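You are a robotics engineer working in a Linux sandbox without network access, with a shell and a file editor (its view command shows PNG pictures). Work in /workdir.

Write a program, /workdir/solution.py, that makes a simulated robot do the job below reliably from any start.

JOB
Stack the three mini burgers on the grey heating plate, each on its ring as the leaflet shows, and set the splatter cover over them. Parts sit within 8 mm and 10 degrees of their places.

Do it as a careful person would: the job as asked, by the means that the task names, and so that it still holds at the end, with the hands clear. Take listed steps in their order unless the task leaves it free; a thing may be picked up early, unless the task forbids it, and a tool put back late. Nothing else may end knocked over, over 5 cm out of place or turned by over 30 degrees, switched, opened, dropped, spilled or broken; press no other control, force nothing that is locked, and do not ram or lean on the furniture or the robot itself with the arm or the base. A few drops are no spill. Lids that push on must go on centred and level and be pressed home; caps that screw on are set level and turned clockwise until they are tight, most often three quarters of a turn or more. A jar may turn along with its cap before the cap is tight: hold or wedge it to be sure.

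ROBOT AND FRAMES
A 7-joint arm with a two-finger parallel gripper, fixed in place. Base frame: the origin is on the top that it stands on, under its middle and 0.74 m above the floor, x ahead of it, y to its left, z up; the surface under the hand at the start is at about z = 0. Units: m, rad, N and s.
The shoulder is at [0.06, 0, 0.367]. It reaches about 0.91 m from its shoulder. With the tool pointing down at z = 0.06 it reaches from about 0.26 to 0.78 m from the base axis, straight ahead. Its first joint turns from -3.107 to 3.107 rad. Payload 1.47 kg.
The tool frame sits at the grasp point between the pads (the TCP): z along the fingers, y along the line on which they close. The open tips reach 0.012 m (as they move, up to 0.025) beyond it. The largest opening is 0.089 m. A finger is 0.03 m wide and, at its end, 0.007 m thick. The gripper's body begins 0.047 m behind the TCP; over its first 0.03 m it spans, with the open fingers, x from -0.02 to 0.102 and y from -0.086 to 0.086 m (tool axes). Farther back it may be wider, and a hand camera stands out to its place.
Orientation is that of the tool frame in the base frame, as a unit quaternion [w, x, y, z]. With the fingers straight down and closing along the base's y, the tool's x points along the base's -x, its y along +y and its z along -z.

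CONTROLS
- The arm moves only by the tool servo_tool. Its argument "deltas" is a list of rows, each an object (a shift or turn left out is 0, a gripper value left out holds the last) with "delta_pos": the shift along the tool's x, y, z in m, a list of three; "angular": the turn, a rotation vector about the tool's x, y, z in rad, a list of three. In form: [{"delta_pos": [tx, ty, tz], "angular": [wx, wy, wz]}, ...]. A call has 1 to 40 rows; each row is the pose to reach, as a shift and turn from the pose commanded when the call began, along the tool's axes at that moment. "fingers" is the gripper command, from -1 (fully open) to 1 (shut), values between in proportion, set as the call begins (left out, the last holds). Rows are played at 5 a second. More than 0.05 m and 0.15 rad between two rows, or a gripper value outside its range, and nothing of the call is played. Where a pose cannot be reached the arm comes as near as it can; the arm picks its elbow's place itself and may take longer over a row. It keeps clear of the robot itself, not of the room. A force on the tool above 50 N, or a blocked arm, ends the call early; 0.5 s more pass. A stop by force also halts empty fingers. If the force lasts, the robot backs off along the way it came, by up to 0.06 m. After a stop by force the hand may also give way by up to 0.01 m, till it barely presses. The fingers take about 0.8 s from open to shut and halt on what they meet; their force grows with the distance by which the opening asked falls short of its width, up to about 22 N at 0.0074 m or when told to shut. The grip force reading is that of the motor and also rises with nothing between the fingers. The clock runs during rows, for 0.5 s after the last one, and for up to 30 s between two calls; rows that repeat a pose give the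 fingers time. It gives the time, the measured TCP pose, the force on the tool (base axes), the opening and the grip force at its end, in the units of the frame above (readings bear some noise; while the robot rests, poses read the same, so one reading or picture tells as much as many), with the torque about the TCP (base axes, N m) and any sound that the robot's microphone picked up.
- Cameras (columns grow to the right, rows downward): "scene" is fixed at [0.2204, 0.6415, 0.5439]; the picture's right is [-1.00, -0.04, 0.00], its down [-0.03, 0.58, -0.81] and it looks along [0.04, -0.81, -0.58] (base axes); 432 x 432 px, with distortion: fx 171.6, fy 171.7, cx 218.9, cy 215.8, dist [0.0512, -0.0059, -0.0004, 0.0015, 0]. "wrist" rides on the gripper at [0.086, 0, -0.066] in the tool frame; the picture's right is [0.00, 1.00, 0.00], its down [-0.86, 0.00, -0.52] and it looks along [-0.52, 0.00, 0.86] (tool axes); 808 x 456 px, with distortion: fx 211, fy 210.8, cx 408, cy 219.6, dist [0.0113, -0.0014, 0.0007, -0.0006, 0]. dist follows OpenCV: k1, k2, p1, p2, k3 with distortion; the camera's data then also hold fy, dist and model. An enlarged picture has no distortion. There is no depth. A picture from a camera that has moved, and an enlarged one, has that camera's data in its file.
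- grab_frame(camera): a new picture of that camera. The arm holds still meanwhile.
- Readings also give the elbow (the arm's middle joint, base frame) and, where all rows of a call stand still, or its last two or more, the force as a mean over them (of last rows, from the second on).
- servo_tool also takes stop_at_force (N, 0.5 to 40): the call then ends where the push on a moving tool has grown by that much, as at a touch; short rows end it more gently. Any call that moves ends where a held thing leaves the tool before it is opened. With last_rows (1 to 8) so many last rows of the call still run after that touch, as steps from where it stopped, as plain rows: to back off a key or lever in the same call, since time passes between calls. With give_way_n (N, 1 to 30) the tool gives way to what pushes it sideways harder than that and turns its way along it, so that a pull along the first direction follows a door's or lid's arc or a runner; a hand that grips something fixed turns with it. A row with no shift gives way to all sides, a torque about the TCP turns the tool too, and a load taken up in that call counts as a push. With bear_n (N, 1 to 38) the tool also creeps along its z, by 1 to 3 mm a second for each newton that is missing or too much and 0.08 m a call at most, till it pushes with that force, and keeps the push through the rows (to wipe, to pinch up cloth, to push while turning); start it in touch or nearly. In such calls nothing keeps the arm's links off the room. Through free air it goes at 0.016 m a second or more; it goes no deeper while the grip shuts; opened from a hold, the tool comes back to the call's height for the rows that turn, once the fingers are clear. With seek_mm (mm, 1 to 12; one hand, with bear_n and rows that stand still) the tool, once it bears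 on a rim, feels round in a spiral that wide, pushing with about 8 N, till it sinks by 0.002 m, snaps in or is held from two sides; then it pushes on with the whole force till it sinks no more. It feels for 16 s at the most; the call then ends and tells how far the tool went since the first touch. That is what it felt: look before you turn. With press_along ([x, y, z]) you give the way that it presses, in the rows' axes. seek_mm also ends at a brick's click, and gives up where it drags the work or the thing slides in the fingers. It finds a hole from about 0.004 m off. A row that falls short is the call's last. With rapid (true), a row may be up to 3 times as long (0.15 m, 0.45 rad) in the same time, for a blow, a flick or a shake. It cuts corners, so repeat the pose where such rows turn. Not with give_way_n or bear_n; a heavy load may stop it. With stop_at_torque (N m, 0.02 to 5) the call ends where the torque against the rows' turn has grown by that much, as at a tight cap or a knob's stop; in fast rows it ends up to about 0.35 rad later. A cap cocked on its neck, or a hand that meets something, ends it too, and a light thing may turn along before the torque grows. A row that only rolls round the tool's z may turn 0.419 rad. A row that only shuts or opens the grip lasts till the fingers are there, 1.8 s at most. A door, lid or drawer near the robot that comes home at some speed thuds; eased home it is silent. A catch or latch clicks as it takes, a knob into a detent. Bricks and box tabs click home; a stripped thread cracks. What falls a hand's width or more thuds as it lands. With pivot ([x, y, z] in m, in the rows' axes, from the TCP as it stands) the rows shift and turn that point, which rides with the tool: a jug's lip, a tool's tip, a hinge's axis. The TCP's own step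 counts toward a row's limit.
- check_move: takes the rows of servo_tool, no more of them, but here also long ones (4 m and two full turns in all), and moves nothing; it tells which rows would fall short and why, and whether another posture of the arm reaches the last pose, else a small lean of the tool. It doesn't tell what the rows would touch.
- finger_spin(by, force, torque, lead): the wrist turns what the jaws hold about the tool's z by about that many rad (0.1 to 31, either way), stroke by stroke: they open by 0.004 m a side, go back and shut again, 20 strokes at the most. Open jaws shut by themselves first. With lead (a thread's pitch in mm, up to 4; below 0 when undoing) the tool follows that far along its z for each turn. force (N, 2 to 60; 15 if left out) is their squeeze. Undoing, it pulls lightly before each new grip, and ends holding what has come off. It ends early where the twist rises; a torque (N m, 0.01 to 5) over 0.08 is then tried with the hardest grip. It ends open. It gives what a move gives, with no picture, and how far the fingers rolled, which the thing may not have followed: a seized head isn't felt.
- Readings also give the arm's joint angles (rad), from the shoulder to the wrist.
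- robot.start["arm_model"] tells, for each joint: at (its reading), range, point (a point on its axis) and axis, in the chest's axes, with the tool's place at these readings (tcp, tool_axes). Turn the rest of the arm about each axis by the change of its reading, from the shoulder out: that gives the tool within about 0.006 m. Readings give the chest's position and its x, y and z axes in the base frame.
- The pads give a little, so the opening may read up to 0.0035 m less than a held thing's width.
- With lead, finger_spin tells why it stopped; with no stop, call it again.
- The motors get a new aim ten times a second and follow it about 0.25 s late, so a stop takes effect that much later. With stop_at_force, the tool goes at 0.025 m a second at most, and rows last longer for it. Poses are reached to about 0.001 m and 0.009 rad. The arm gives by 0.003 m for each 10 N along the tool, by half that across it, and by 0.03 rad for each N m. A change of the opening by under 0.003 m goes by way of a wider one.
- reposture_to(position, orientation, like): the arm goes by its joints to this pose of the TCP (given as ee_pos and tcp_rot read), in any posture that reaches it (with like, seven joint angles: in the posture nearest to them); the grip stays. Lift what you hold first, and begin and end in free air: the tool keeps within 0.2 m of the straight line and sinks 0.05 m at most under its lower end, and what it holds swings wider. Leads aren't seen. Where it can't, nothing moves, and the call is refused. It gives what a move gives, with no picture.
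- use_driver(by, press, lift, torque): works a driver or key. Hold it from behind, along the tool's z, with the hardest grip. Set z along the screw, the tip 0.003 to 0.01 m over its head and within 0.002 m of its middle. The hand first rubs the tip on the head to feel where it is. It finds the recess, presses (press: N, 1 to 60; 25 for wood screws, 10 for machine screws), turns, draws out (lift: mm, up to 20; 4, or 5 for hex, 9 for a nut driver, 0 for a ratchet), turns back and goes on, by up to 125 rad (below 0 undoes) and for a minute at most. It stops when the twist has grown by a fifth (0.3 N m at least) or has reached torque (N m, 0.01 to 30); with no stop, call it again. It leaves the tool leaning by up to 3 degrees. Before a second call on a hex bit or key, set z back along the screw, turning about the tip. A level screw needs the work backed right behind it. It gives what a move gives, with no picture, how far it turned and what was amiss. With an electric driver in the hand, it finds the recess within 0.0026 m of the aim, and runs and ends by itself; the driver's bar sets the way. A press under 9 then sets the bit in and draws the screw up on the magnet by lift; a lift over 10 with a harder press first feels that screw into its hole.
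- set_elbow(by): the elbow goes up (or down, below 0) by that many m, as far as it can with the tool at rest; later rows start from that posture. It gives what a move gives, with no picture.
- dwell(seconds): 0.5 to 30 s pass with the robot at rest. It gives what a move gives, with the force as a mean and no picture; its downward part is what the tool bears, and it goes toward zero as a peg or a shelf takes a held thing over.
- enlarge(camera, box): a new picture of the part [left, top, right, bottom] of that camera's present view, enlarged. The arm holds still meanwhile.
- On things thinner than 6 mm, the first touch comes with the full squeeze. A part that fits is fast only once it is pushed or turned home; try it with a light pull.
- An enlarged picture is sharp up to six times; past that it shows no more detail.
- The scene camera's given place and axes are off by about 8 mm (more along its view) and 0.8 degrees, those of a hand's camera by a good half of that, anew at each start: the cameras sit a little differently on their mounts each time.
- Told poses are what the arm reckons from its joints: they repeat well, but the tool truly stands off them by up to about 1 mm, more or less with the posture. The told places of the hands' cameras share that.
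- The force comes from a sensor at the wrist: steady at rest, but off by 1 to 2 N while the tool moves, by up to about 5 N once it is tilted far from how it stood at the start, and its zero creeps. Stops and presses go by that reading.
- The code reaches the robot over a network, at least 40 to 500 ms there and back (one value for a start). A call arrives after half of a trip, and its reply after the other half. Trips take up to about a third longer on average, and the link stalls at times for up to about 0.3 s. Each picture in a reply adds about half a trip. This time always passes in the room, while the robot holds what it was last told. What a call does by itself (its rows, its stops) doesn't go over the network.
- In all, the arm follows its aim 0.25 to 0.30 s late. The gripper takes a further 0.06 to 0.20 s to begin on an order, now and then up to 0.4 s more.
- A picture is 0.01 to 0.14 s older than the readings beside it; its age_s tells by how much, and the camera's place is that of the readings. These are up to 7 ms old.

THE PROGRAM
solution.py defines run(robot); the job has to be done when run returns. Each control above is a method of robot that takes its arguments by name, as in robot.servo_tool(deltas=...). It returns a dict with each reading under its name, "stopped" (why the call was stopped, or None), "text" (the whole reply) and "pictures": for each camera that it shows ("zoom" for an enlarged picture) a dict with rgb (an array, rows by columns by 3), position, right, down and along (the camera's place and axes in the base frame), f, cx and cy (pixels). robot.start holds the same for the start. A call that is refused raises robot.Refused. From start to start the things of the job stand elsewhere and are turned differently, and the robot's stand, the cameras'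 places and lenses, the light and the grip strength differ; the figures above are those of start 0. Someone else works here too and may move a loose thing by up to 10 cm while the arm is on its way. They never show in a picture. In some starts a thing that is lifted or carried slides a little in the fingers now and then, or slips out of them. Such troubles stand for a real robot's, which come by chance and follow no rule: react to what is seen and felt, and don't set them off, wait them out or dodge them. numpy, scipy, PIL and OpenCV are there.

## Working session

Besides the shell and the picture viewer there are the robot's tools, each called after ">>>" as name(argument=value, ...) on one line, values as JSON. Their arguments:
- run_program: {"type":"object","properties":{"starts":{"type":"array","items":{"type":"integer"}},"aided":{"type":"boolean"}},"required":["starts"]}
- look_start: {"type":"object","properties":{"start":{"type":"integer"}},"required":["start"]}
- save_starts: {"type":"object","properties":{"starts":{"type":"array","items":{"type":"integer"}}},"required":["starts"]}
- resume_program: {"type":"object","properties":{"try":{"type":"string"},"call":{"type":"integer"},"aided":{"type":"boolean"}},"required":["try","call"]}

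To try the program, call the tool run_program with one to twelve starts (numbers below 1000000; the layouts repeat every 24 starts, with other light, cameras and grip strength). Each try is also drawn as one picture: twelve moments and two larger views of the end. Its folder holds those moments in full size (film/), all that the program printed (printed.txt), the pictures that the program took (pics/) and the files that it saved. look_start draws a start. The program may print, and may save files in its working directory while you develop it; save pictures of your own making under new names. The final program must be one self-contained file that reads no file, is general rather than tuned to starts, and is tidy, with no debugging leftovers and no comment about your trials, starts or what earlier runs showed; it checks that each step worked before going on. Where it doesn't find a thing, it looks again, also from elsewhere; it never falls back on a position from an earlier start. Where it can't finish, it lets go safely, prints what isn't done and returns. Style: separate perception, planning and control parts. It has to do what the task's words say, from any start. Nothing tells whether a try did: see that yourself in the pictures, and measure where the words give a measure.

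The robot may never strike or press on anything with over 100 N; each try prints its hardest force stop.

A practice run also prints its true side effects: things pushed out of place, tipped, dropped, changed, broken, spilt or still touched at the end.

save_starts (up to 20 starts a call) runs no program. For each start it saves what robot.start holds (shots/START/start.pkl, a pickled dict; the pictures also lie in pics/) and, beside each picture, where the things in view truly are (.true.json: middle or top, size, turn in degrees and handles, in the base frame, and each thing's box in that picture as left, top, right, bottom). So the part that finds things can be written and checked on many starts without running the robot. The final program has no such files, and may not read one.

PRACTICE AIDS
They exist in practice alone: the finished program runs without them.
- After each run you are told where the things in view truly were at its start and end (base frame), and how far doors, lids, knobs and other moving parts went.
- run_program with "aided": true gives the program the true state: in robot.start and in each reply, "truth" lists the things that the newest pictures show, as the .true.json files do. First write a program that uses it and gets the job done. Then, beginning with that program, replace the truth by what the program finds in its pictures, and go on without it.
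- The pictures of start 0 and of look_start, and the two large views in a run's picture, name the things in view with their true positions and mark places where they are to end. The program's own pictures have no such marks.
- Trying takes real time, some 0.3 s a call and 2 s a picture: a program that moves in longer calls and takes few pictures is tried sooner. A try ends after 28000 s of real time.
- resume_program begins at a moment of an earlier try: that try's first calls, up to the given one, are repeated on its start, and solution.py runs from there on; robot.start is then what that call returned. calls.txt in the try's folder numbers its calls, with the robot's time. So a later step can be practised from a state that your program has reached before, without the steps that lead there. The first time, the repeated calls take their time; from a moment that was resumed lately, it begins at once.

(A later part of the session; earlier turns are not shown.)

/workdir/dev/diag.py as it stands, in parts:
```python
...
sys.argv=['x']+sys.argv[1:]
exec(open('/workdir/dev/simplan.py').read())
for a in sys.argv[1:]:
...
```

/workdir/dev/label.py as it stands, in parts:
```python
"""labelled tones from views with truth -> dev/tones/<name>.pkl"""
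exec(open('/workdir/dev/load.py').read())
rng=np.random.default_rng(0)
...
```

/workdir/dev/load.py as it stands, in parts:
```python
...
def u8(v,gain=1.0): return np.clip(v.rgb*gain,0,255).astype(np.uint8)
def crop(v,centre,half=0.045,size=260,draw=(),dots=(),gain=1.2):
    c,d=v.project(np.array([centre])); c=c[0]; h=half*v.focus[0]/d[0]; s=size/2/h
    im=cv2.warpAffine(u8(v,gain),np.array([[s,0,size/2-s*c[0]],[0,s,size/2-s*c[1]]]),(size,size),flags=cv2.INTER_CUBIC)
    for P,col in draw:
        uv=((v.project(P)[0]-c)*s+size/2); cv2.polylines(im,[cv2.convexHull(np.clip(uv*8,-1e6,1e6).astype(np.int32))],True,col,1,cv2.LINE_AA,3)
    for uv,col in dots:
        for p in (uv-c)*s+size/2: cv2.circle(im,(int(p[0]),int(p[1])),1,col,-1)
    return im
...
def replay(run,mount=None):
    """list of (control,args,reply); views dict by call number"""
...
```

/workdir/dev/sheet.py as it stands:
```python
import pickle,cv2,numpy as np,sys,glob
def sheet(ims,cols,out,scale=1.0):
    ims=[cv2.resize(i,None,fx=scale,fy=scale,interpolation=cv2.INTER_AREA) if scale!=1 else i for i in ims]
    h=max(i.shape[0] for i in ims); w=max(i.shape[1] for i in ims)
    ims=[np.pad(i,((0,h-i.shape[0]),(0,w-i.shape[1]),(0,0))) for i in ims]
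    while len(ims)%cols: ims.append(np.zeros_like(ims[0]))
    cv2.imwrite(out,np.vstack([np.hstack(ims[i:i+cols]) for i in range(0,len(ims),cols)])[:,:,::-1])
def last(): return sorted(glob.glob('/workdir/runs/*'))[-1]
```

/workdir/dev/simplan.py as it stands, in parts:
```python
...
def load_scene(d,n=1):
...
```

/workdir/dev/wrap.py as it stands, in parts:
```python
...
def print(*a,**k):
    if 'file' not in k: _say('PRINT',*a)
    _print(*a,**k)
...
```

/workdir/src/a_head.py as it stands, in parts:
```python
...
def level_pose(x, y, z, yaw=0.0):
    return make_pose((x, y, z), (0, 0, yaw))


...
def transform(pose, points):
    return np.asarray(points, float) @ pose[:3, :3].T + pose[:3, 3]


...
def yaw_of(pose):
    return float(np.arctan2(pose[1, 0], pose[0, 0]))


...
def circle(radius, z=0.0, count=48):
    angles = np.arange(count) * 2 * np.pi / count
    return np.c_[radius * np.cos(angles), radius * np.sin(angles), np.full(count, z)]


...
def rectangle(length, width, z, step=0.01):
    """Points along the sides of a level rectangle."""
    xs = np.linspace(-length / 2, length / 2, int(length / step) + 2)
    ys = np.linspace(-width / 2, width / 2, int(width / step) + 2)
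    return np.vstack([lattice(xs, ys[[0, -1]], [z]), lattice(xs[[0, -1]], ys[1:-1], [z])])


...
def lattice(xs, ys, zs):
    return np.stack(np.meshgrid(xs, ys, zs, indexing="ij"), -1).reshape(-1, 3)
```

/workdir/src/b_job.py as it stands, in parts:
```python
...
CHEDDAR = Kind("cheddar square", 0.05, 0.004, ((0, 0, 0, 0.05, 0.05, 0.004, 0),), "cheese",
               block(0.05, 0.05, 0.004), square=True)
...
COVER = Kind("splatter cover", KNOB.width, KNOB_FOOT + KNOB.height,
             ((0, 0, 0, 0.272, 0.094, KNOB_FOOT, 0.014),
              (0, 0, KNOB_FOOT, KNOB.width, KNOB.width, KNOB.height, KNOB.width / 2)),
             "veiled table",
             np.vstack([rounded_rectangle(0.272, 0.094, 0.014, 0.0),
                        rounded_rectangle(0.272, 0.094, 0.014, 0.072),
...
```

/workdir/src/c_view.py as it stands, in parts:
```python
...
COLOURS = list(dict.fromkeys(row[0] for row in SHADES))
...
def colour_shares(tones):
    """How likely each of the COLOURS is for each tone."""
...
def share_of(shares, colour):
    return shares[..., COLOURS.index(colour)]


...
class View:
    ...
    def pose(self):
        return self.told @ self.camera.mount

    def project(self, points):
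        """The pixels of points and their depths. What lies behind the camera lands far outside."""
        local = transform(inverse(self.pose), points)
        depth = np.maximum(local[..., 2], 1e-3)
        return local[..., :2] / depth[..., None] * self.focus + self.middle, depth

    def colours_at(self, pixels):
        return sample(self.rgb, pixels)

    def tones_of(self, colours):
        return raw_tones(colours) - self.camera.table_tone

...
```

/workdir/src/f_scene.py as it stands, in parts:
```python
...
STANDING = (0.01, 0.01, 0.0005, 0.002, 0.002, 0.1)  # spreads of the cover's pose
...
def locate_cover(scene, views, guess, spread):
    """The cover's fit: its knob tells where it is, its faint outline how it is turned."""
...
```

```bash
cd /workdir; grep -v -E "find .* True|^ *[0-9.]+ plate|let go" runs/016_start17/dev.txt | cut -c1-190 | head -75
```

```text
  35.6 SURVEY 15 plate at [ 0.2946 -0.2064  0.0065] tilt 0 ERR [ 0.6  0.6 -0.5] true tilt 0 yawerr 0.2 mount [ 0.0004  0.0022 -0.0066] [ 0.0036  0.0005 -0.0023]
  35.6 MOVE bun base [0.26  0.015 0.01 ] -> [ 0.2853 -0.1209  0.006 ]
  57.0 grip twist -0.67 lean -0.00 in hand [ 0.   0.  24.2]
  66.9 #31 STOP servo_tool stopped in row 4: the held thing left the tool; the commanded pose is now the measured one None [0.0, 0.1, 2.2]
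  70.3 #33 STOP servo_tool stopped in row 4: the held thing left the tool; the commanded pose is now the measured one None [0.2, 0.2, 2.1]
  72.0 squeeze [(0.0504, 0.0507, 1.9), (0.0493, 0.0521, 5.3), (0.0481, 0.0507, 7.0)]
  75.6 #37 held [-0.2 -0.4 24.3] w 0.0492 g 2.3 at [ 0.2852 -0.1205  0.0632] tilt 2 ERR [ 0.2  0.5 -0.8] true tilt 0 sup 0.89 sight 0.44
  82.1 adopted bun base
  82.1 MOVE bun base [ 0.163 -0.014  0.009] -> [ 0.2946 -0.2064  0.006 ]
  97.9 grip twist 0.33 lean -0.30 in hand [ 7.4  0.  29.8]
 108.2 #51 STOP servo_tool stopped in row 4: the held thing left the tool; the commanded pose is now the measured one None [-0.1, 0.1, 0.5]
 111.8 #53 STOP servo_tool stopped in row 4: the held thing left the tool; the commanded pose is now the measured one None [-0.2, -0.5, 0.7]
 113.5 squeeze [(0.0504, 0.0507, 1.1), (0.0492, 0.0521, 6.9), (0.048, 0.05, 5.3)]
 117.1 REFUSED reposture_to it found no way there; nothing moved
 128.1 REFUSED reposture_to it found no way there; nothing moved
 138.0 REFUSED reposture_to it found no way there; nothing moved
 147.2 #81 held [ 5.9 -0.2 30.9] w 0.0488 g 1.5 at [ 0.2938 -0.2052  0.065 ] tilt 1 ERR [-1.2  0.8 -1. ] true tilt 2 sup 1.00 sight 0.44
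 153.5 adopted bun base
 153.5 MOVE bun base [ 0.298  0.305 -0.   ] -> [ 0.3039 -0.2919  0.006 ]
 164.8 grip twist 0.04 lean 0.00 in hand [ 0.   0.  24.2]
 173.7 #97 STOP servo_tool stopped in row 4: the held thing left the tool; the commanded pose is now the measured one None [-0.2, -0.7, 2.6]
 177.4 #99 STOP servo_tool stopped in row 4: the held thing left the tool; the commanded pose is now the measured one None [-0.2, 0.1, 1.2]
 179.1 squeeze [(0.0504, 0.0511, 1.2), (0.0492, 0.0511, 5.0), (0.0482, 0.0503, 5.7)]
 188.1 #106 held [ 1.3 -0.3 24.8] w 0.0492 g 1.8 at [ 0.3036 -0.2919  0.0637] tilt 2 ERR [ 0.6  1.1 -0.3] true tilt 0 sup 0.90 sight 0.45
 194.8 adopted bun base
 194.8 MOVE patty [ 0.167 -0.272  0.   ] -> [ 0.2946 -0.2064  0.022 ]
 199.9 grip twist -0.04 lean -0.00 in hand [ 0.   0.  24.1]
 206.8 squeeze [(0.053, 0.0543, 3.7)]
 211.0 #122 held [-0.2 -0.5 24.6] w 0.0543 g 3.8 at [ 0.2943 -0.2064  0.0775] tilt 3 ERR [ 0.3  0.6 -0.5] true tilt 0 sup 1.00 sight 0.47
 218.5 adopted patty
 218.5 MOVE patty [ 0.083 -0.248 -0.   ] -> [ 0.2853 -0.1209  0.022 ]
 225.7 grip twist -0.19 lean 0.00 in hand [ 0.   0.  24.1]
 233.1 squeeze [(0.053, 0.0543, 3.0)]
 238.2 #139 held [ 0.1 -0.6 24.3] w 0.0543 g 2.8 at [ 0.2852 -0.1208  0.0776] tilt 2 ERR [ 0.2  0.2 -1.4] true tilt 0 sup 0.93 sight 0.47
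 244.5 adopted patty
 244.5 MOVE chicken fillet [ 0.219 -0.516  0.01 ] -> [ 0.3039 -0.2919  0.022 ]
 252.2 grip twist -0.08 lean -0.00 in hand [ 0.   0.  24.2]
 259.2 squeeze [(0.052, 0.0532, 3.0)]
 263.0 #155 held [-0.2 -0.5 24.8] w 0.0532 g 3.1 at [ 0.3044 -0.2922  0.0793] tilt 2 ERR [ 0.4  0.8 -0.7] true tilt 0 sup 1.00 sight 0.45
 270.3 adopted chicken fillet
 270.3 MOVE cheddar square [ 0.415 -0.431  0.018] -> [ 0.2946 -0.2064  0.034 ]
 277.8 grip twist -0.69 lean 0.00 in hand [ 0.   0.  20.1]
 285.2 squeeze [(0.047, 0.0485, 4.5)]
 288.6 #171 held [ 0.4 -0.1 21.6] w 0.0485 g 4.3 at [ 0.2946 -0.2063  0.0892] tilt 0 ERR [-0.4  0.7 -1.8] true tilt 1 yawerr -0.0 sup 0.94 sight 0.56
 295.3 adopted cheddar square
 295.3 MOVE onion ring [ 0.142 -0.605  0.   ] -> [ 0.3039 -0.2919  0.037 ]
 301.4 grip twist 0.04 lean 0.00 in hand [ 0.   0.  24.4]
 311.4 squeeze [(0.051, 0.0536, 6.1), (0.0519, 0.0536, 5.7), (0.0525, 0.0536, 3.2)]
 314.8 #189 held [ 1.4 -0.6 24.3] w 0.0536 g 3.2 at [ 0.3045 -0.2921  0.0931] tilt 0 ERR [ 0.5 -0.1  0.1] true tilt 0 sup 1.00 sight 0.53
 321.3 adopted onion ring
 321.3 MOVE cheddar square [ 0.415 -0.519  0.018] -> [ 0.2853 -0.1209  0.034 ]
 328.4 grip twist -0.60 lean -0.00 in hand [ 0.  -0.  20.1]
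 335.8 squeeze [(0.047, 0.0485, 4.2)]
 342.2 #207 held [-0.4 -0.2 21.5] w 0.0485 g 4.2 at [ 0.2853 -0.1209  0.0875] tilt 0 ERR [-0.7  0.1 -1.5] true tilt 1 yawerr 0.9 sup 0.64 sight 0.56
 348.8 #212 find cheddar square 1 False at [ 0.2853 -0.121   0.0359] tilt 0 ERR [-0.7  0.  -0.1] true tilt 0 yawerr 0.1 sups [0.28, 0.28, 0.28, 0.28]
 348.8 PRINT Trouble: the cheddar square is not where it was set down.
 348.8 MOVE cheddar square [ 0.285 -0.121  0.034] -> [ 0.2853 -0.1209  0.034 ]
 357.0 #217 find cheddar square 1 False at [ 0.2857 -0.1204  0.0358] tilt 0 ERR [-0.3  0.6 -0.2] true tilt 0 yawerr 0.1 sups [0.28, 0.27, 0.28, 0.27]
 364.1 #222 find cheddar square 1 False at [ 0.2857 -0.1211  0.0358] tilt 0 ERR [-0.3 -0.1 -0.2] true tilt 0 yawerr 0.5 sups [0.3, 0.3, 0.33, 0.3]
 371.3 #227 find cheddar square 1 False at [ 0.2857 -0.1206  0.0358] tilt 0 ERR [-0.3  0.4 -0.2] true tilt 0 yawerr -0.2 sups [0.27, 0.25, 0.27, 0.25]
 371.3 #227 approach raised sups [0.67, 0.8]
 371.3 PRINT Trouble: the cheddar square is not where it was.
 402.9 SURVEY 7 plate at [ 0.2945 -0.2065  0.0065] tilt 0 ERR [ 0.5  0.5 -0.5] true tilt 0 yawerr 0.2 mount [ 0.0004  0.0022 -0.0066] [ 0.0036  0.0005 -0.0023]
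 402.9 MOVE cheddar square [ 0.286 -0.12   0.034] -> [ 0.2853 -0.121   0.034 ]
 419.1 #253 find cheddar square 1 False at [ 0.2854 -0.1205  0.0358] tilt 0 ERR [-0.6  0.5 -0.2] true tilt 0 yawerr 0.4 sups [0.31, 0.3, 0.31, 0.3]
 427.8 #258 find cheddar square 1 False at [ 0.2853 -0.1208  0.0358] tilt 0 ERR [-0.7  0.2 -0.2] true tilt 0 yawerr 0.2 sups [0.3, 0.31, 0.31, 0.3]
 436.5 #263 find cheddar square 1 False at [ 0.2856 -0.1208  0.0358] tilt 0 ERR [-0.4  0.2 -0.2] true tilt 0 yawerr -0.0 sups [0.3, 0.28, 0.23, 0.3]
 436.5 #263 approach raised sups [0.75, 0.84]
 436.5 PRINT Trouble: the cheddar square is not where it was.
 467.9 SURVEY 7 plate at [ 0.2945 -0.2065  0.0065] tilt 0 ERR [ 0.5  0.5 -0.5] true tilt 0 yawerr 0.2 mount [ 0.0004  0.0022 -0.0066] [ 0.0036  0.0005 -0.0023]
 467.9 MOVE cheddar square [ 0.286 -0.12   0.034] -> [ 0.2853 -0.121   0.034 ]
 484.4 #289 find cheddar square 1 False at [ 0.2855 -0.1205  0.0358] tilt 0 ERR [-0.5  0.5 -0.2] true tilt 0 yawerr 0.2 sups [0.31, 0.28, 0.3, 0.28]
 493.1 #294 find cheddar square 1 False at [ 0.2855 -0.1207  0.0358] tilt 0 ERR [-0.5  0.3 -0.2] true tilt 0 yawerr 0.1 sups [0.27, 0.27, 0.22, 0.25]
 500.2 #299 find cheddar square 1 False at [ 0.2857 -0.1207  0.0358] tilt 0 ERR [-0.3  0.3 -0.2] true tilt 0 yawerr 0.0 sups [0.3, 0.3, 0.3, 0.28]
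 500.2 #299 approach raised sups [0.52, 0.84]
```

```bash
cd /workdir && grep -v -E "find .* True|^ *[0-9.]+ plate|let go|adopted" runs/016_start22/dev.txt | sed -e 's/; the commanded pose is now the measured one//' -e 's/servo_tool stopped//' -e 's/mount.*//' | cut -c1-170 | head -150
```

```text
  36.3 SURVEY 15 plate at [0.2872 0.1554 0.0065] tilt 0 ERR [-0.8 -0.6 -0.5] true tilt 0 yawerr 0.3 
  36.3 MOVE bun top [0.301 0.269 0.01 ] -> [0.148 0.32  0.   ]
  51.0 grip twist -0.71 lean 0.00 in hand [ 0.   0.  24.1]
  60.5 #32 STOP  in row 4: the held thing left the tool None [0.5, -0.7, 2.3]
  63.5 #34 STOP  in row 3: the held thing left the tool None [0.4, -0.4, 1.7]
  65.1 squeeze [(0.051, 0.0514, 1.7), (0.0498, 0.0507, 2.7), (0.0489, 0.0514, 6.1)]
  66.1 #36 STOP  in row 2: the held thing left the tool None [1.2, 0.5, 1.0]
  67.4 PRINT Trouble: the bun top is not in the hand.
  67.4 MOVE bun top [0.302 0.27  0.006] -> [0.148 0.32  0.   ]
  74.6 grip twist -0.15 lean 0.30 in hand [-6.8  0.  27.8]
  90.2 squeeze [(0.0489, 0.0496, 1.3), (0.0477, 0.0485, 1.5), (0.0465, 0.0474, 2.3)]
  91.3 #50 STOP  in row 2: the held thing left the tool None [0.0, 0.2, 0.1]
  92.6 PRINT Trouble: the bun top is not in the hand.
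  92.6 MOVE bun top [0.293 0.263 0.006] -> [0.148 0.32  0.   ]
 104.0 grip twist -0.20 lean 0.30 in hand [-6.5 -0.  26.8]
 112.8 #62 STOP  in row 3: the held thing left the tool None [-0.1, 0.0, 0.4]
 116.4 #64 STOP  in row 4: the held thing left the tool None [0.4, -0.1, 0.2]
 118.0 squeeze [(0.0489, 0.0492, 2.4), (0.048, 0.0488, 2.2), (0.0471, 0.0488, 5.4)]
 119.2 PRINT Trouble: the bun top is not in the hand.
 119.2 MOVE bun top [0.295 0.269 0.006] -> [0.148 0.32  0.   ]
 127.9 grip twist 0.14 lean 0.15 in hand [-1.2  0.  29.2]
 136.8 #77 STOP  in row 4: the held thing left the tool None [0.4, 0.1, 1.5]
 139.8 #79 STOP  in row 4: the held thing left the tool None [0.8, 0.1, 0.3]
 141.4 squeeze [(0.0489, 0.0496, 1.7), (0.0477, 0.0488, 3.5), (0.0468, 0.0573, 1.6)]
 145.0 #83 held [ 1.1 -0.  29.4] w 0.0481 g 2.1 at [0.1492 0.3224 0.0613] tilt 2 ERR [ 0.2  0.4 -0.7] true tilt 1 sup 0.54 sight 0.44
 151.7 MOVE bun base [0.16  0.066 0.   ] -> [0.2952 0.0698 0.006 ]
 167.0 grip twist -0.35 lean -0.45 in hand [10.5  0.  26.6]
 175.9 #97 STOP  in row 4: the held thing left the tool None [0.7, 0.1, 1.6]
 179.4 #99 STOP  in row 4: the held thing left the tool None [0.6, -0.2, 2.4]
 182.6 squeeze [(0.0504, 0.0514, 1.9), (0.0494, 0.0522, 6.2), (0.0484, 0.0496, 1.5)]
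 185.6 #104 held [ 9.9 -0.  27.7] w 0.0496 g 2.9 at [0.2949 0.0702 0.0638] tilt 1 ERR [-0.1  0.2 -0.2] true tilt 0 sup 1.00 sight 0.44
 185.6 #104 check_plate raised sups [0.71]
 185.6 PRINT Trouble: the plate is not where it was.
 185.6 PRINT Setting down failed: there is no way to set the bun base down.
 189.9 #107 held [ 9.   0.  27.8] w 0.0496 g 2.6 at [0.052  0.3189 0.0581] tilt 0 ERR [ 0.  -1.1 -0.9] true tilt 0 sup 1.00 sight 0.44
 223.9 SURVEY 15 plate at [0.2873 0.1561 0.0065] tilt 0 ERR [-0.7  0.1 -0.5] true tilt 0 yawerr 0.4 
 223.9 MOVE bun base [ 0.052  0.322 -0.   ] -> [0.2793 0.2417 0.006 ]
 238.3 grip twist 0.15 lean 0.00 in hand [ 0.   0.  24.2]
 246.2 #142 STOP  in row 4: the held thing left the tool None [0.7, -0.3, -0.1]
 249.4 squeeze [(0.0504, 0.0507, 2.5), (0.0495, 0.0507, 1.7), (0.0483, 0.0492, 2.4)]
 253.0 #147 held [-0.5 -0.  24.6] w 0.0492 g 2.2 at [0.2784 0.2426 0.063 ] tilt 1 ERR [-0.6 -0.4 -1. ] true tilt 0 sup 0.89 sight 0.44
 259.9 MOVE bun base [ 0.413  0.538 -0.   ] -> [0.2873 0.1561 0.006 ]
 268.3 grip twist 0.03 lean -0.00 in hand [ 0.  -0.  24.2]
 277.7 #162 STOP  in row 4: the held thing left the tool None [0.8, -0.5, 0.0]
 280.9 squeeze [(0.0504, 0.0511, 2.1), (0.0494, 0.0503, 1.0), (0.0482, 0.0488, 2.0)]
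 286.9 #169 held [ 0.3 -0.2 24.8] w 0.0488 g 2.5 at [0.2867 0.1565 0.0632] tilt 1 ERR [-1.3 -0.5 -1.8] true tilt 0 sup 0.96 sight 0.42
 293.4 MOVE bun base [0.147 0.646 0.01 ] -> [0.2953 0.0704 0.006 ]
 302.6 grip twist 0.09 lean -0.00 in hand [ 0.   0.  24.2]
 312.8 squeeze [(0.0504, 0.0511, 1.2), (0.0492, 0.0503, 2.1), (0.0482, 0.0492, 2.5)]
 322.1 #191 held [-0.9 -0.1 24.5] w 0.0492 g 2.0 at [0.2941 0.0715 0.063 ] tilt 1 ERR [-0.9 -0.5 -2. ] true tilt 0 sup 0.96 sight 0.44
 328.9 MOVE patty [ 0.2   -0.036  0.01 ] -> [0.2873 0.1561 0.022 ]
 338.4 grip twist 0.28 lean 0.00 in hand [ 0.   0.  24.1]
 345.4 squeeze [(0.053, 0.0544, 4.1)]
 346.7 REFUSED reposture_to it found no way there; nothing moved
 356.6 #215 held [-0.  -0.1 24.5] w 0.0544 g 3.9 at [0.288  0.1553 0.0783] tilt 1 ERR [ 0.   0.3 -0.7] true tilt 1 sup 0.97 sight 0.48
 363.4 MOVE chicken fillet [ 0.237 -0.199  0.01 ] -> [0.2953 0.0704 0.022 ]
 376.3 grip twist 0.03 lean 0.00 in hand [ 0.   0.  24.2]
 383.4 squeeze [(0.052, 0.0529, 3.9)]
 388.4 #235 held [-1.2 -0.1 24. ] w 0.0529 g 3.4 at [0.2944 0.071  0.0796] tilt 2 ERR [ 0.4 -0.  -0.4] true tilt 0 sup 1.00 sight 0.44
 394.3 MOVE patty [ 0.057 -0.263  0.   ] -> [0.2793 0.2417 0.022 ]
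 401.7 grip twist 0.03 lean 0.00 in hand [ 0.  -0.  24.1]
 408.1 squeeze [(0.053, 0.054, 3.1)]
 417.3 #256 held [-0.3  0.2 24.9] w 0.054 g 3.7 at [0.2796 0.2406 0.0777] tilt 2 ERR [-0.4 -0.4 -0.3] true tilt 1 sup 1.00 sight 0.45
 424.1 MOVE onion ring [ 0.33  -0.089  0.01 ] -> [0.2953 0.0704 0.037 ]
 437.7 grip twist 0.16 lean -0.15 in hand [ 0.7  0.  26.6]
 444.6 squeeze [(0.051, 0.0533, 4.8)]
 449.2 #276 held [ 1.5 -0.  26.4] w 0.0533 g 4.6 at [0.2953 0.0705 0.0935] tilt 1 ERR [ 0.3 -0.5 -0.5] true tilt 0 sup 1.00 sight 0.50
 455.2 MOVE cheddar square [ 0.414 -0.081  0.018] -> [0.2873 0.1561 0.034 ]
 462.4 grip twist -1.35 lean -0.00 in hand [-0.   0.  20.1]
 469.2 squeeze [(0.047, 0.0488, 4.3)]
 474.1 #294 held [-0.7  0.2 21.5] w 0.0488 g 3.9 at [0.2873 0.1562 0.0886] tilt 1 ERR [-0.7  0.2 -1.4] true tilt 1 yawerr 0.1 sup 0.91 sight 0.55
 480.3 MOVE cheddar square [ 0.414 -0.169  0.018] -> [0.2793 0.2417 0.034 ]
 489.1 grip twist -1.12 lean 0.00 in hand [ 0.   0.  20.1]
 496.0 squeeze [(0.047, 0.0488, 3.5)]
 503.7 #314 held [-0.8 -0.2 19.6] w 0.0488 g 2.7 at [0.2794 0.2417 0.0903] tilt 4 ERR [ 0.4 -1.3 -0.7] true tilt 2 yawerr 0.0 sup 0.79 sight 0.53
 509.6 MOVE cheddar square [ 0.414 -0.258  0.018] -> [0.2953 0.0704 0.049 ]
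 520.0 grip twist -0.94 lean -0.15 in hand [-0.   0.  22.3]
 527.0 squeeze [(0.047, 0.0488, 3.0)]
 531.3 #333 held [ 0.3  0.  23.9] w 0.0488 g 3.2 at [0.2943 0.0713 0.1031] tilt 1 ERR [-1.7  0.3 -0.9] true tilt 1 yawerr 0.6 sup 0.91 sight 0.53
 537.3 MOVE tomato slice [ 0.55  -0.104  0.   ] -> [0.2793 0.2417 0.038 ]
 543.4 grip twist 0.06 lean -0.00 in hand [-0.   0.  24.6]
 552.4 #347 STOP  in row 4: the held thing left the tool None [0.6, -0.3, 1.3]
 555.8 #349 STOP  in row 4: the held thing left the tool None [0.5, -0.7, 1.1]
 557.4 squeeze [(0.049, 0.0492, 1.0), (0.0478, 0.0488, 3.9), (0.0466, 0.0481, 3.3)]
 566.3 #356 held [ 0.2 -0.  24.9] w 0.0477 g 1.3 at [0.2794 0.2416 0.0916] tilt 3 ERR [-0.6 -0.4 -1.4] true tilt 0 sup 0.92 sight 0.41
 572.4 MOVE patty [ 0.142 -0.352  0.   ] -> [0.2873 0.1561 0.038 ]
 583.8 grip twist -0.04 lean 0.00 in hand [ 0.   0.  24.1]
 590.2 squeeze [(0.053, 0.0548, 3.3)]
 597.1 #377 held [-0.9  0.2 24.8] w 0.0548 g 3.7 at [0.287  0.1551 0.0936] tilt 2 ERR [-0.   0.1 -0.4] true tilt 0 sup 0.97 sight 0.48
 603.4 MOVE bun top [0.148 0.319 0.   ] -> [0.2793 0.2417 0.047 ]
 609.3 grip twist -0.23 lean -0.00 in hand [ 0.  -0.  24.1]
 617.6 #391 STOP  in row 4: the held thing left the tool None [1.3, -0.8, 0.9]
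 621.0 squeeze [(0.0489, 0.0492, 1.1), (0.0477, 0.0492, 3.6), (0.0487, 0.0492, 0.9)]
 622.3 PRINT Trouble: the bun top is not in the hand.
 622.3 MOVE bun top [0.149 0.318 0.   ] -> [0.2793 0.2417 0.047 ]
 627.9 grip twist 0.12 lean 0.00 in hand [ 0.   0.  24.1]
 634.7 #403 STOP  in row 4: the held thing left the tool None [1.1, -1.0, 1.3]
 639.3 squeeze [(0.0489, 0.0496, 1.3), (0.0477, 0.0485, 2.9), (0.0471, 0.0485, 1.9)]
 642.7 #409 held [ 1.1 -0.1 25.3] w 0.0485 g 2.0 at [0.2795 0.2429 0.1082] tilt 3 ERR [-0.5 -0.1 -0.8] true tilt 0 sup 0.61 sight 0.44
 648.9 MOVE bun top [0.284 0.419 0.006] -> [0.2873 0.1561 0.05  ]
 654.5 grip twist -1.22 lean -0.00 in hand [-0.   0.  24.1]
 663.9 #424 STOP  in row 3: the held thing left the tool None [1.1, -0.4, 1.6]
 665.5 squeeze [(0.0489, 0.05, 2.0), (0.0478, 0.0488, 2.5), (0.047, 0.0488, 4.5)]
 668.5 #428 held [-1.1 -0.2 24.7] w 0.0485 g 2.2 at [0.2868 0.1556 0.1121] tilt 3 ERR [-0.2 -0.4  0.1] true tilt 1 sup 0.65 sight 0.41
 675.1 MOVE bun top [0.141 0.431 0.01 ] -> [0.2953 0.0704 0.053 ]
 683.3 grip twist 0.13 lean -0.15 in hand [ 0.7 -0.  26.2]
 690.5 squeeze [(0.047, 0.0485, 3.4)]
 694.4 #444 held [ 2.  -0.4 28.2] w 0.0485 g 2.3 at [0.2963 0.0721 0.1138] tilt 1 ERR [-0.7  0.1 -1.2] true tilt 0 sup 0.56 sight 0.42
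 709.8 #456 approach raised sups []
 709.8 PRINT Trouble: there is no way to grip the splatter cover.
 751.0 SURVEY 0 plate at [0.287  0.1561 0.0065] tilt 0 ERR [-1.   0.1 -0.5] true tilt 0 yawerr 0.4 
 764.6 grip twist -0.38 lean 0.00 in hand [  0.    0.  107.4]
 771.1 squeeze [(0.012, 0.0241, 27.7)]
 776.2 #493 held [  0.9   0.  107.3] w 0.0241 g 28.2 at [0.2867 0.1565 0.1472] tilt 0 sups [0.0]
 785.4 PRINT Trouble: a burger has been disturbed.
 853.4 SURVEY 0 plate at [0.287  0.1558 0.0065] tilt 0 ERR [-1.  -0.2 -0.5] true tilt 0 yawerr 0.4 
 853.4 #541 next_move raised sups []
 853.4 PRINT Trouble: no part for the next step can be found or gripped.
 914.0 SURVEY 0 plate at [0.2868 0.1558 0.0065] tilt 0 ERR [-1.2 -0.2 -0.5] true tilt 0 yawerr 0.3 
 914.0 #581 next_move raised sups []
 914.0 PRINT Trouble: no part for the next step can be found or gripped.
 975.8 SURVEY 0 plate at [0.2869 0.1558 0.0065] tilt 0 ERR [-1.1 -0.2 -0.5] true tilt 0 yawerr 0.3 
 975.8 #622 next_move raised sups []
 975.8 PRINT Trouble: no part for the next step can be found or gripped.
1037.4 SURVEY 0 plate at [0.2867 0.1555 0.0065] tilt 0 ERR [-1.3 -0.5 -0.5] true tilt 0 yawerr 0.3 
1037.4 #662 next_move raised sups []
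1037.4 PRINT Trouble: no part for the next step can be found or gripped.
1099.4 SURVEY 0 plate at [0.2868 0.1556 0.0065] tilt 0 ERR [-1.2 -0.4 -0.5] true tilt 0 yawerr 0.4 
1099.4 #702 next_move raised sups []
1099.4 PRINT Trouble: no part for the next step can be found or gripped.
1159.2 SURVEY 0 plate at [0.2868 0.1557 0.0065] tilt 0 ERR [-1.2 -0.3 -0.5] true tilt 0 yawerr 0.3 
1159.2 #742 next_move raised sups []
1159.2 PRINT Trouble: no part for the next step can be found or gripped.
1220.2 SURVEY 0 plate at [0.2868 0.1558 0.0065] tilt 0 ERR [-1.2 -0.2 -0.5] true tilt 0 yawerr 0.3 
1220.2 #782 next_move raised sups []
1220.2 PRINT Trouble: no part for the next step can be found or gripped.
1224.4 PRINT Not done: burger 1 lacks bun base, patty, cheddar square, tomato slice, bun top
1224.4 PRINT Not done: burger 2 lacks bun base, patty, cheddar square, patty, bun top
1224.4 PRINT Not done: burger 3 lacks bun base, chicken fillet, onion ring, cheddar square, bun top
1224.4 PRINT Not done: the cover is not in its place.
1224.4 cpu 195.949136047
```

```bash
cd /workdir && sed -n '/ 69[0-9]\.[0-9] /,/ 853/p' runs/016_start22/dev.txt | cut -c1-190; cat > /tmp/p.py <<'EOF'
exec(open('/workdir/dev/load.py').read())
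L,V=replay('016_start22'); L2,V2=replay('016_start17')
ids=[i for i in V.ids if 485<i<503]; print(ids)
ims=[u8(V[104],1.2),u8(V2[212],1.2)]+[u8(V[i],1.2) for i in ids]
ims=ims[:6]
while len(ims)%2: ims.append(ims[0]*0)
cv2.imwrite('/workdir/dev/a.png',np.vstack([np.hstack(ims[i:i+2]) for i in range(0,len(ims),2)])[...,::-1])
EOF
python /tmp/p.py
```

```text
 690.5 squeeze [(0.047, 0.0485, 3.4)]
 694.4 #444 held [ 2.  -0.4 28.2] w 0.0485 g 2.3 at [0.2963 0.0721 0.1138] tilt 1 ERR [-0.7  0.1 -1.2] true tilt 0 sup 0.56 sight 0.42
 694.4 plate [-0.8  0.7] sups [0.5]
 700.3 let go twist 0.32 [ 0.32  0.05 -0.01  2.89 -0.16  0.37 -0.16] [1.3, -0.7, 0.4]
 701.5 #449 find bun top 1 True at [0.2952 0.0709 0.0651] tilt 0 ERR [ 0.2 -0.1  0.1] true tilt 0 sup 0.88 sight 1.00
 701.5 adopted bun top
 706.5 #453 find splatter cover 1 True at [0.4358 0.1521 0.0513] tilt 0 sup 0.13 sight 1.00
 709.8 #456 find splatter cover 1 True at [0.437  0.1513 0.0515] tilt 0 sup 0.10 sight 0.90
 709.8 #456 find splatter cover 2 True at [0.4366 0.1517 0.0509] tilt 0 sup 0.12 sight 0.85
 709.8 #456 approach raised sups []
 709.8 PRINT Trouble: there is no way to grip the splatter cover.
 751.0 SURVEY 0 plate at [0.287  0.1561 0.0065] tilt 0 ERR [-1.   0.1 -0.5] true tilt 0 yawerr 0.4 mount [-0.0048 -0.003   0.0084] [-0.0041 -0.0038  0.0022]
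 761.4 #482 find splatter cover 1 True at [0.4358 0.152  0.0512] tilt 0 sup 0.72 sight 1.00
 764.6 #485 find splatter cover 1 True at [0.4377 0.1517 0.0504] tilt 0 sup 0.17 sight 0.90
 764.6 #485 find splatter cover 2 True at [0.4356 0.1522 0.0513] tilt 0 sup 0.69 sight 0.95
 764.6 grip twist -0.38 lean 0.00 in hand [  0.    0.  107.4]
 771.1 squeeze [(0.012, 0.0241, 27.7)]
 776.2 #493 held [  0.9   0.  107.3] w 0.0241 g 28.2 at [0.2867 0.1565 0.1472] tilt 0 sups [0.0]
 776.2 plate [-0.1 -1.3] sups [0.75]
 782.1 let go twist -0.51 [ 0.59 -0.09  0.02  2.93 -0.    0.31  0.52] [1.2, -0.6, 0.5]
 783.3 #499 find splatter cover 1 True at [0.2884 0.1574 0.0571] tilt 0 sup 0.14 sight 0.91
 785.4 PRINT Trouble: a burger has been disturbed.
 853.4 SURVEY 0 plate at [0.287  0.1558 0.0065] tilt 0 ERR [-1.  -0.2 -0.5] true tilt 0 yawerr 0.4 mount [-0.0048 -0.003   0.0084] [-0.0041 -0.0038  0.0022]
[493, 499, 501]
```

View /workdir/dev/a.png

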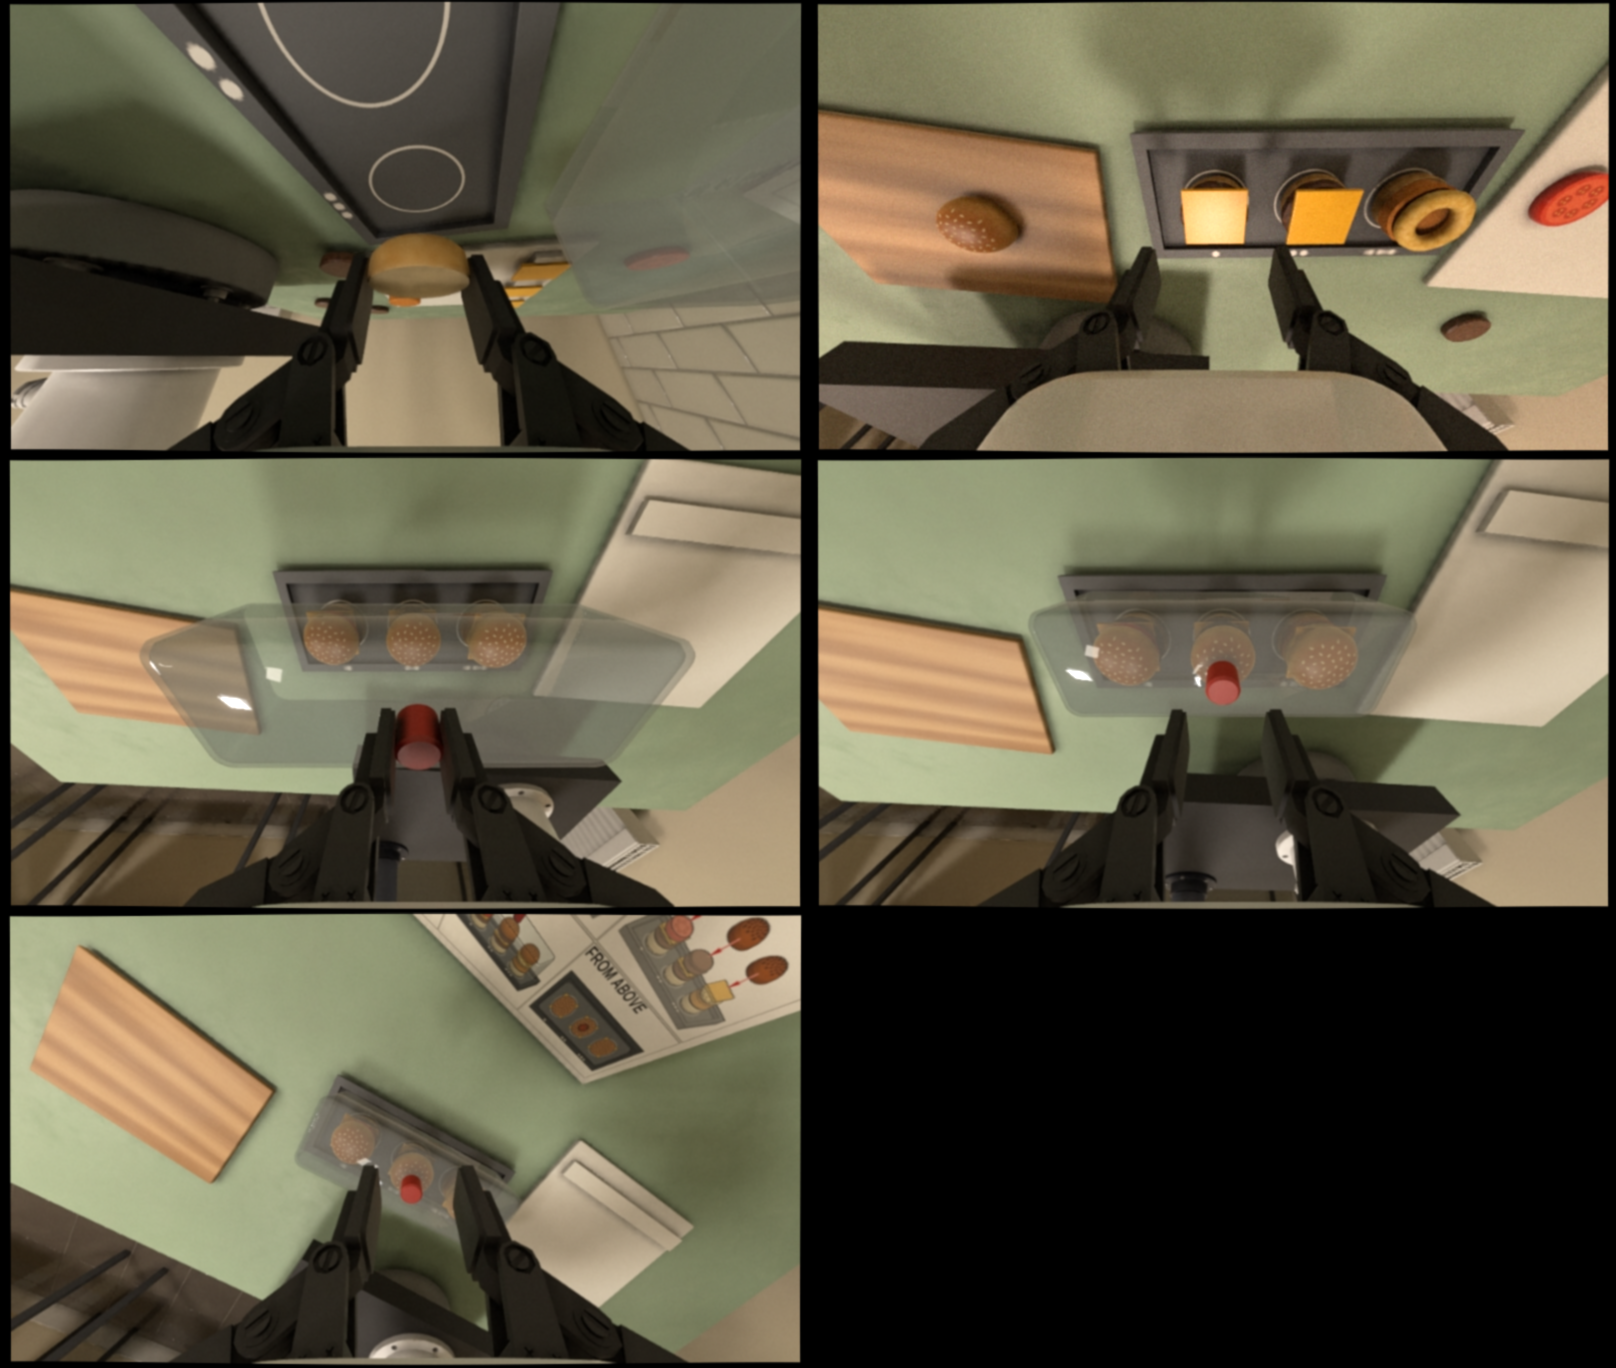

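```bash
cd /workdir && cat > /tmp/p.py <<'EOF'
import sys; sys.argv=['x']
exec(open('/workdir/dev/simplan.py').read())
L,V=replay('016_start22'); d='/workdir/runs/016_start22'
for n in (1,2,3): print(n,(lambda c:(c.pose[:3,3],yaw_of(c.pose)))(load_scene(d,n).cover))
sc=load_scene(d,3); ims=[]
for i in (453,456,482,485,499):
    v=V[i]; g=sc.cover.pose if i<490 else level_pose(.287,.158,.006,np.radians(95))
    f=locate_cover(sc,[v],g,STANDING); print(i,f.support,f.pose[:3,3],yaw_of(f.pose))
    im=cv2.resize(np.clip((v.rgb-60)*2,0,255).astype(np.uint8),None,fx=1.5,fy=1.5,interpolation=cv2.INTER_CUBIC)
    for q in v.project(transform(f.pose,np.vstack([COVER.outline,rectangle(.24,.094,0,.02),rectangle(.24,.094,.072,.02)])))[0]: cv2.circle(im,(int(q[0]*1.5+.25),int(q[1]*1.5+.25)),1,(255,0,0),-1)
    ims.append(im[:560,150:1060])
cv2.imwrite('/workdir/dev/a.png',np.vstack([np.hstack([ims[0],ims[1]]),np.hstack([ims[3],ims[4]])])[...,::-1])
EOF
python /tmp/p.py
```

```text
1 (array([0.4355, 0.1526, 0.    ]), 1.6057029118347832)
2 (array([0.4359, 0.1521, 0.    ]), 1.53588974175501)
3 (array([0.4355, 0.1521, 0.    ]), 1.53588974175501)
453 0.125 [0.4358 0.1522 0.0003] 1.407235437520519
456 0.15753424657534246 [ 0.4373  0.1515 -0.0005] 1.4004301156846557
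482 0.725 [0.4358 0.1521 0.0002] 1.5825692503448177
485 0.12413793103448276 [ 0.4373  0.1511 -0.0002] 1.7359153185200025
499 0.1506849315068493 [0.2884 0.1575 0.0061] 1.5191887409169977
```

View /workdir/dev/a.png

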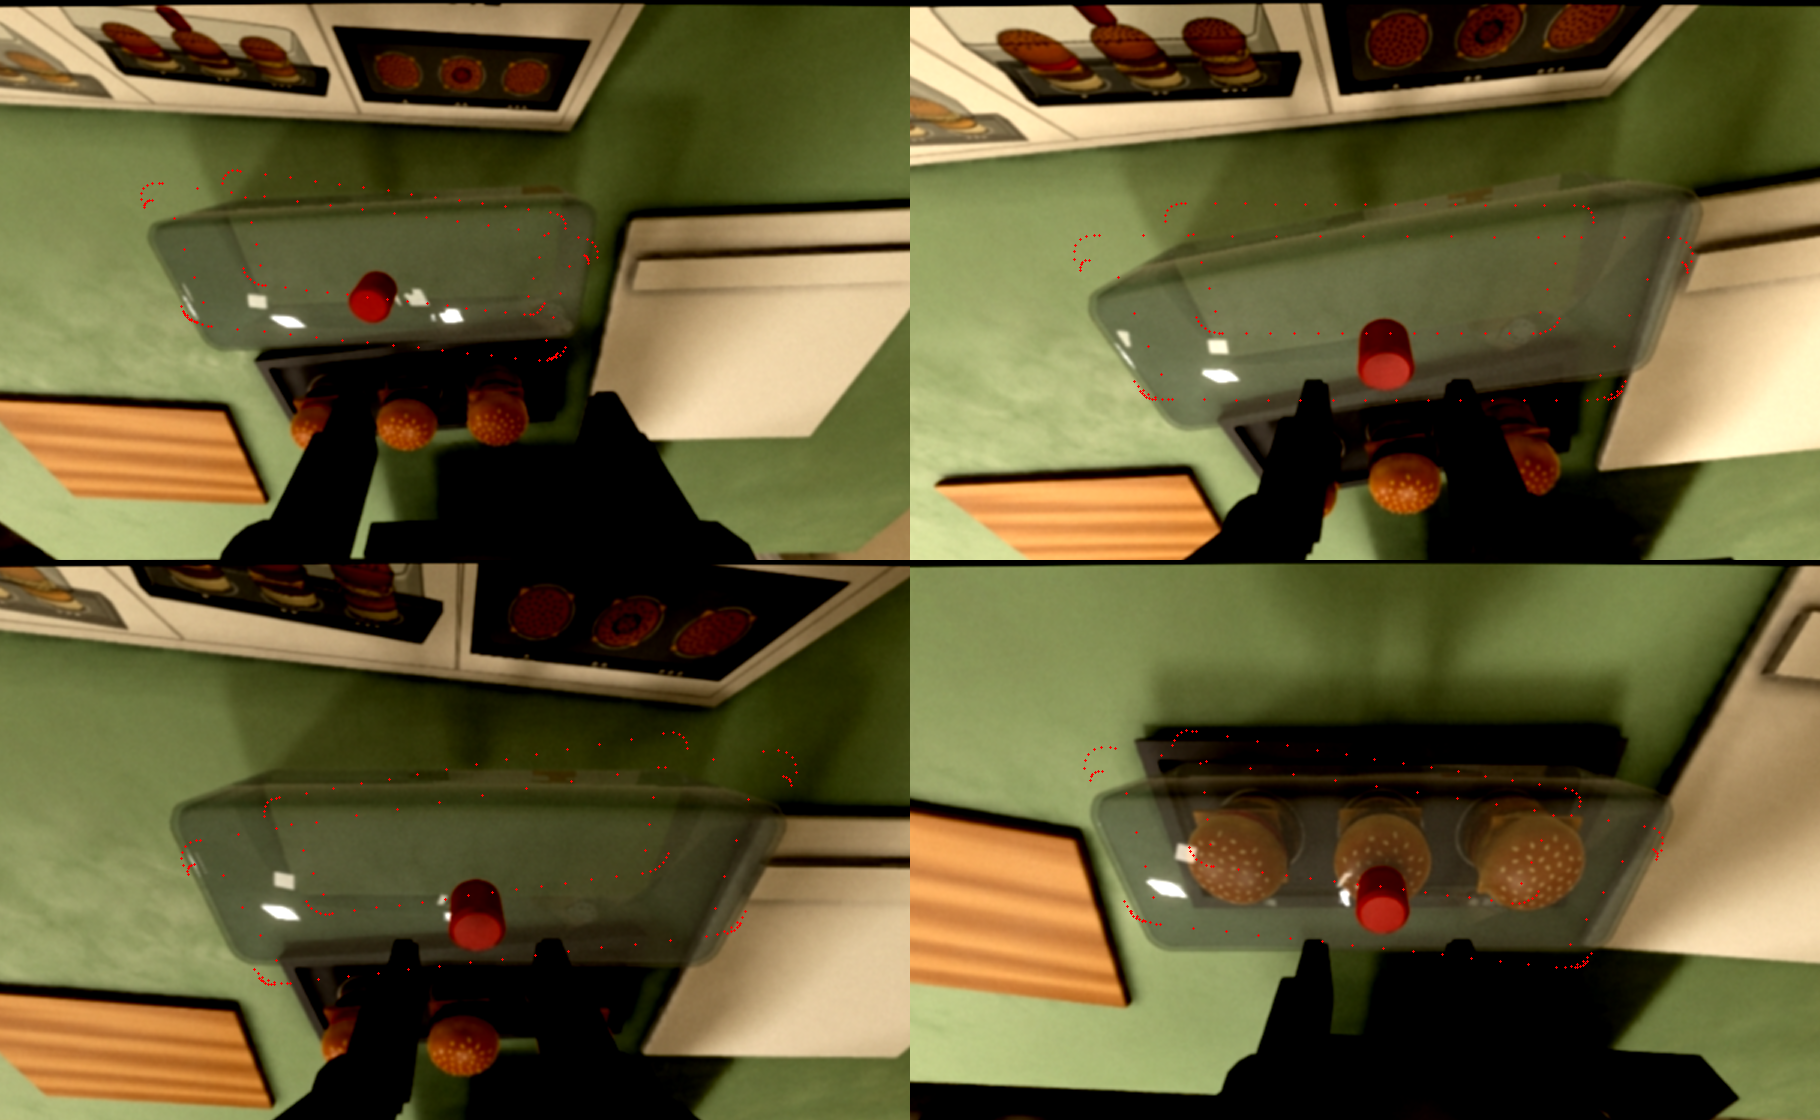

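```bash
cd /workdir && cat dev/fitstat.py; cat > /tmp/p.py <<'EOF'
exec(open('/workdir/dev/load.py').read())
L,V=replay('016_start17'); ims=[]
for i in (207,212,217):
    v=V[i]; t=min([t for t in v.truth if t.kind is CHEDDAR],key=lambda t:np.linalg.norm(t.centre[:2]-(.285,-.121)))
    P=transform(t.pose,lattice(np.linspace(-.022,.022,4),np.linspace(-.022,.022,3),[.004])); c=v.colours_at(v.project(P)[0][None])[0]; tn=v.tones_of(c); sh=colour_shares(tn)
    print(i); 
    for a,b,s in zip(c,tn,sh): print(a.round(0),b.round(2),COLOURS[s.argmax()],round(float(s.max()),2),round(float(share_of(s,'cheese')),2))
    ims.append(crop(v,t.centre,size=400,gain=1))
cv2.imwrite('/workdir/dev/a.png',np.hstack(ims)[...,::-1])
EOF
python /tmp/p.py
```

```text
"""errors of outline fits vs truth. usage: fitstat.py [held] [rest] runs..."""
exec(open('/workdir/dev/load.py').read())
exec(os.environ.get('X',''))
rng=np.random.default_rng(0); R={}; BAD=[]
for run in [d for a in sys.argv[1:] if a[0]=='0' for d in sorted(glob.glob('/workdir/runs/%s*'%a))]:
    L,V=replay(run)
    for i in V.ids[5:]:
        v=V[i]
        for t in v.truth:
            if t.kind not in PARTS: continue
            h=transform(inverse(v.tool),t.centre); held=abs(h-(0,0,.02)).max()<.015 and v.opening<t.kind.width+.002
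            if held and 'held' in sys.argv and t.tilt<6:
                g=inverse(v.tool)@shifted(t.pose,0*h); g[:3,3]+=rng.normal(size=3)*(.002,0,.0005)
                f=_f=None; r=locate_held(Scene(),v,t.kind,g)
                e=(transform(r,(0,0,t.kind.height/2))-h)*1000 if r is not None else np.full(3,np.nan)
                R.setdefault('held '+t.kind.name,[]).append((*e,r is not None))
                if r is None or np.abs(e).max()>2.5: BAD.append((run[-11:],i,t.kind.name,e.round(1)))
            elif not held and 'rest' in sys.argv and t.tilt==0 and np.linalg.norm(h[:2])<.07 and h[2]<.17 and not any(u is not t and u.kind in PARTS and np.linalg.norm(u.centre[:2]-t.centre[:2])<.05 and u.centre[2]>t.centre[2] for u in v.truth):
                f=fit_outline([v],t.kind,t.pose@level_pose(*rng.uniform(-.004,.004,2),0,rng.normal()*.03),FLAT,0.008)
                e=(f.pose[:3,3]-t.pose[:3,3])*1000; R.setdefault('rest '+t.kind.name,[]).append((*(v.tool[:3,:3].T@e),f.support))
                if f.support<.55 or np.abs(e).max()>2: BAD.append((run[-11:],i,t.kind.name,e.round(1),round(f.support,2)))
        del V[i]
for k,x in sorted(R.items()):
    x=np.array(x); print('%-20s n %3d mean'%(k,len(x)),np.nanmean(x[:,:3],0).round(1),'sd',np.nanstd(x[:,:3],0).round(1),'max %.1f'%np.nanmax(np.abs(x[:,:3])),'sup mean %.2f min %.2f'%(x[:,3].mean(),x[:,3].min()))
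for b in BAD[:int(os.environ.get('N',15))]: print(*b)
207
[191. 144.  75.] [0.27 0.33 0.24] batter 0.99 0.0
[217. 158.  83.] [0.31 0.33 0.33] batter 0.92 0.06
[219. 155.  73.] [0.33 0.43 0.31] batter 0.78 0.21
[159. 112.  58.] [0.33 0.33 0.  ] crust 0.46 0.24
[221. 161.  97.] [0.3  0.2  0.35] wood 0.45 0.26
[181. 131.  81.] [0.31 0.17 0.15] wood 0.95 0.03
[158. 113.  62.] [0.32 0.27 0.  ] crust 0.38 0.22
[183. 135.  90.] [0.29 0.1  0.18] wood 0.97 0.01
[171. 125.  82.] [0.3  0.11 0.11] wood 0.99 0.01
[158. 107.  44.] [ 0.37  0.54 -0.05] cheese 0.75 0.75
[112.  70.  12.] [ 0.45  1.21 -0.46] cheese 1.0 1.0
[191. 133.  69.] [0.35 0.33 0.16] cheese 0.55 0.55
212
[223. 166.  97.] [0.28 0.23 0.38] batter 0.77 0.08
[232. 181. 124.] [0.23 0.07 0.47] crumb 0.98 0.0
[225. 171. 105.] [0.26 0.18 0.41] batter 0.51 0.06
[236. 177. 103.] [0.28 0.23 0.44] batter 0.81 0.07
[249. 196. 138.] [0.23 0.05 0.54] crumb 0.97 0.0
[239. 180. 111.] [0.27 0.18 0.46] batter 0.48 0.1
[230. 168.  95.] [0.3  0.25 0.39] batter 0.7 0.17
[247. 195. 134.] [0.22 0.07 0.54] crumb 0.99 0.0
[234. 177. 105.] [0.27 0.21 0.44] batter 0.77 0.06
[213. 151.  82.] [0.33 0.29 0.29] cheese 0.52 0.52
[241. 181. 113.] [0.28 0.16 0.47] wood 0.4 0.12
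[231. 169.  91.] [0.3 0.3 0.4] batter 0.92 0.06
217
[218. 160.  91.] [0.29 0.26 0.35] batter 0.78 0.11
[232. 178. 113.] [0.25 0.14 0.45] crumb 0.64 0.02
[223. 166.  95.] [0.28 0.24 0.38] batter 0.86 0.05
[231. 169.  95.] [0.3  0.26 0.4 ] batter 0.73 0.15
[248. 194. 134.] [0.23 0.06 0.53] crumb 0.95 0.0
[237. 177. 107.] [0.28 0.2  0.44] batter 0.55 0.13
[232. 170.  95.] [0.3  0.27 0.41] batter 0.83 0.1
[246. 194. 137.] [0.23 0.05 0.53] crumb 0.96 0.0
[239. 178. 109.] [0.28 0.18 0.45] batter 0.34 0.16
[213. 154.  82.] [0.31 0.31 0.3 ] batter 0.75 0.17
[236. 180. 118.] [0.26 0.11 0.46] crumb 0.61 0.02
[232. 170.  93.] [0.3  0.29 0.4 ] batter 0.88 0.07
```

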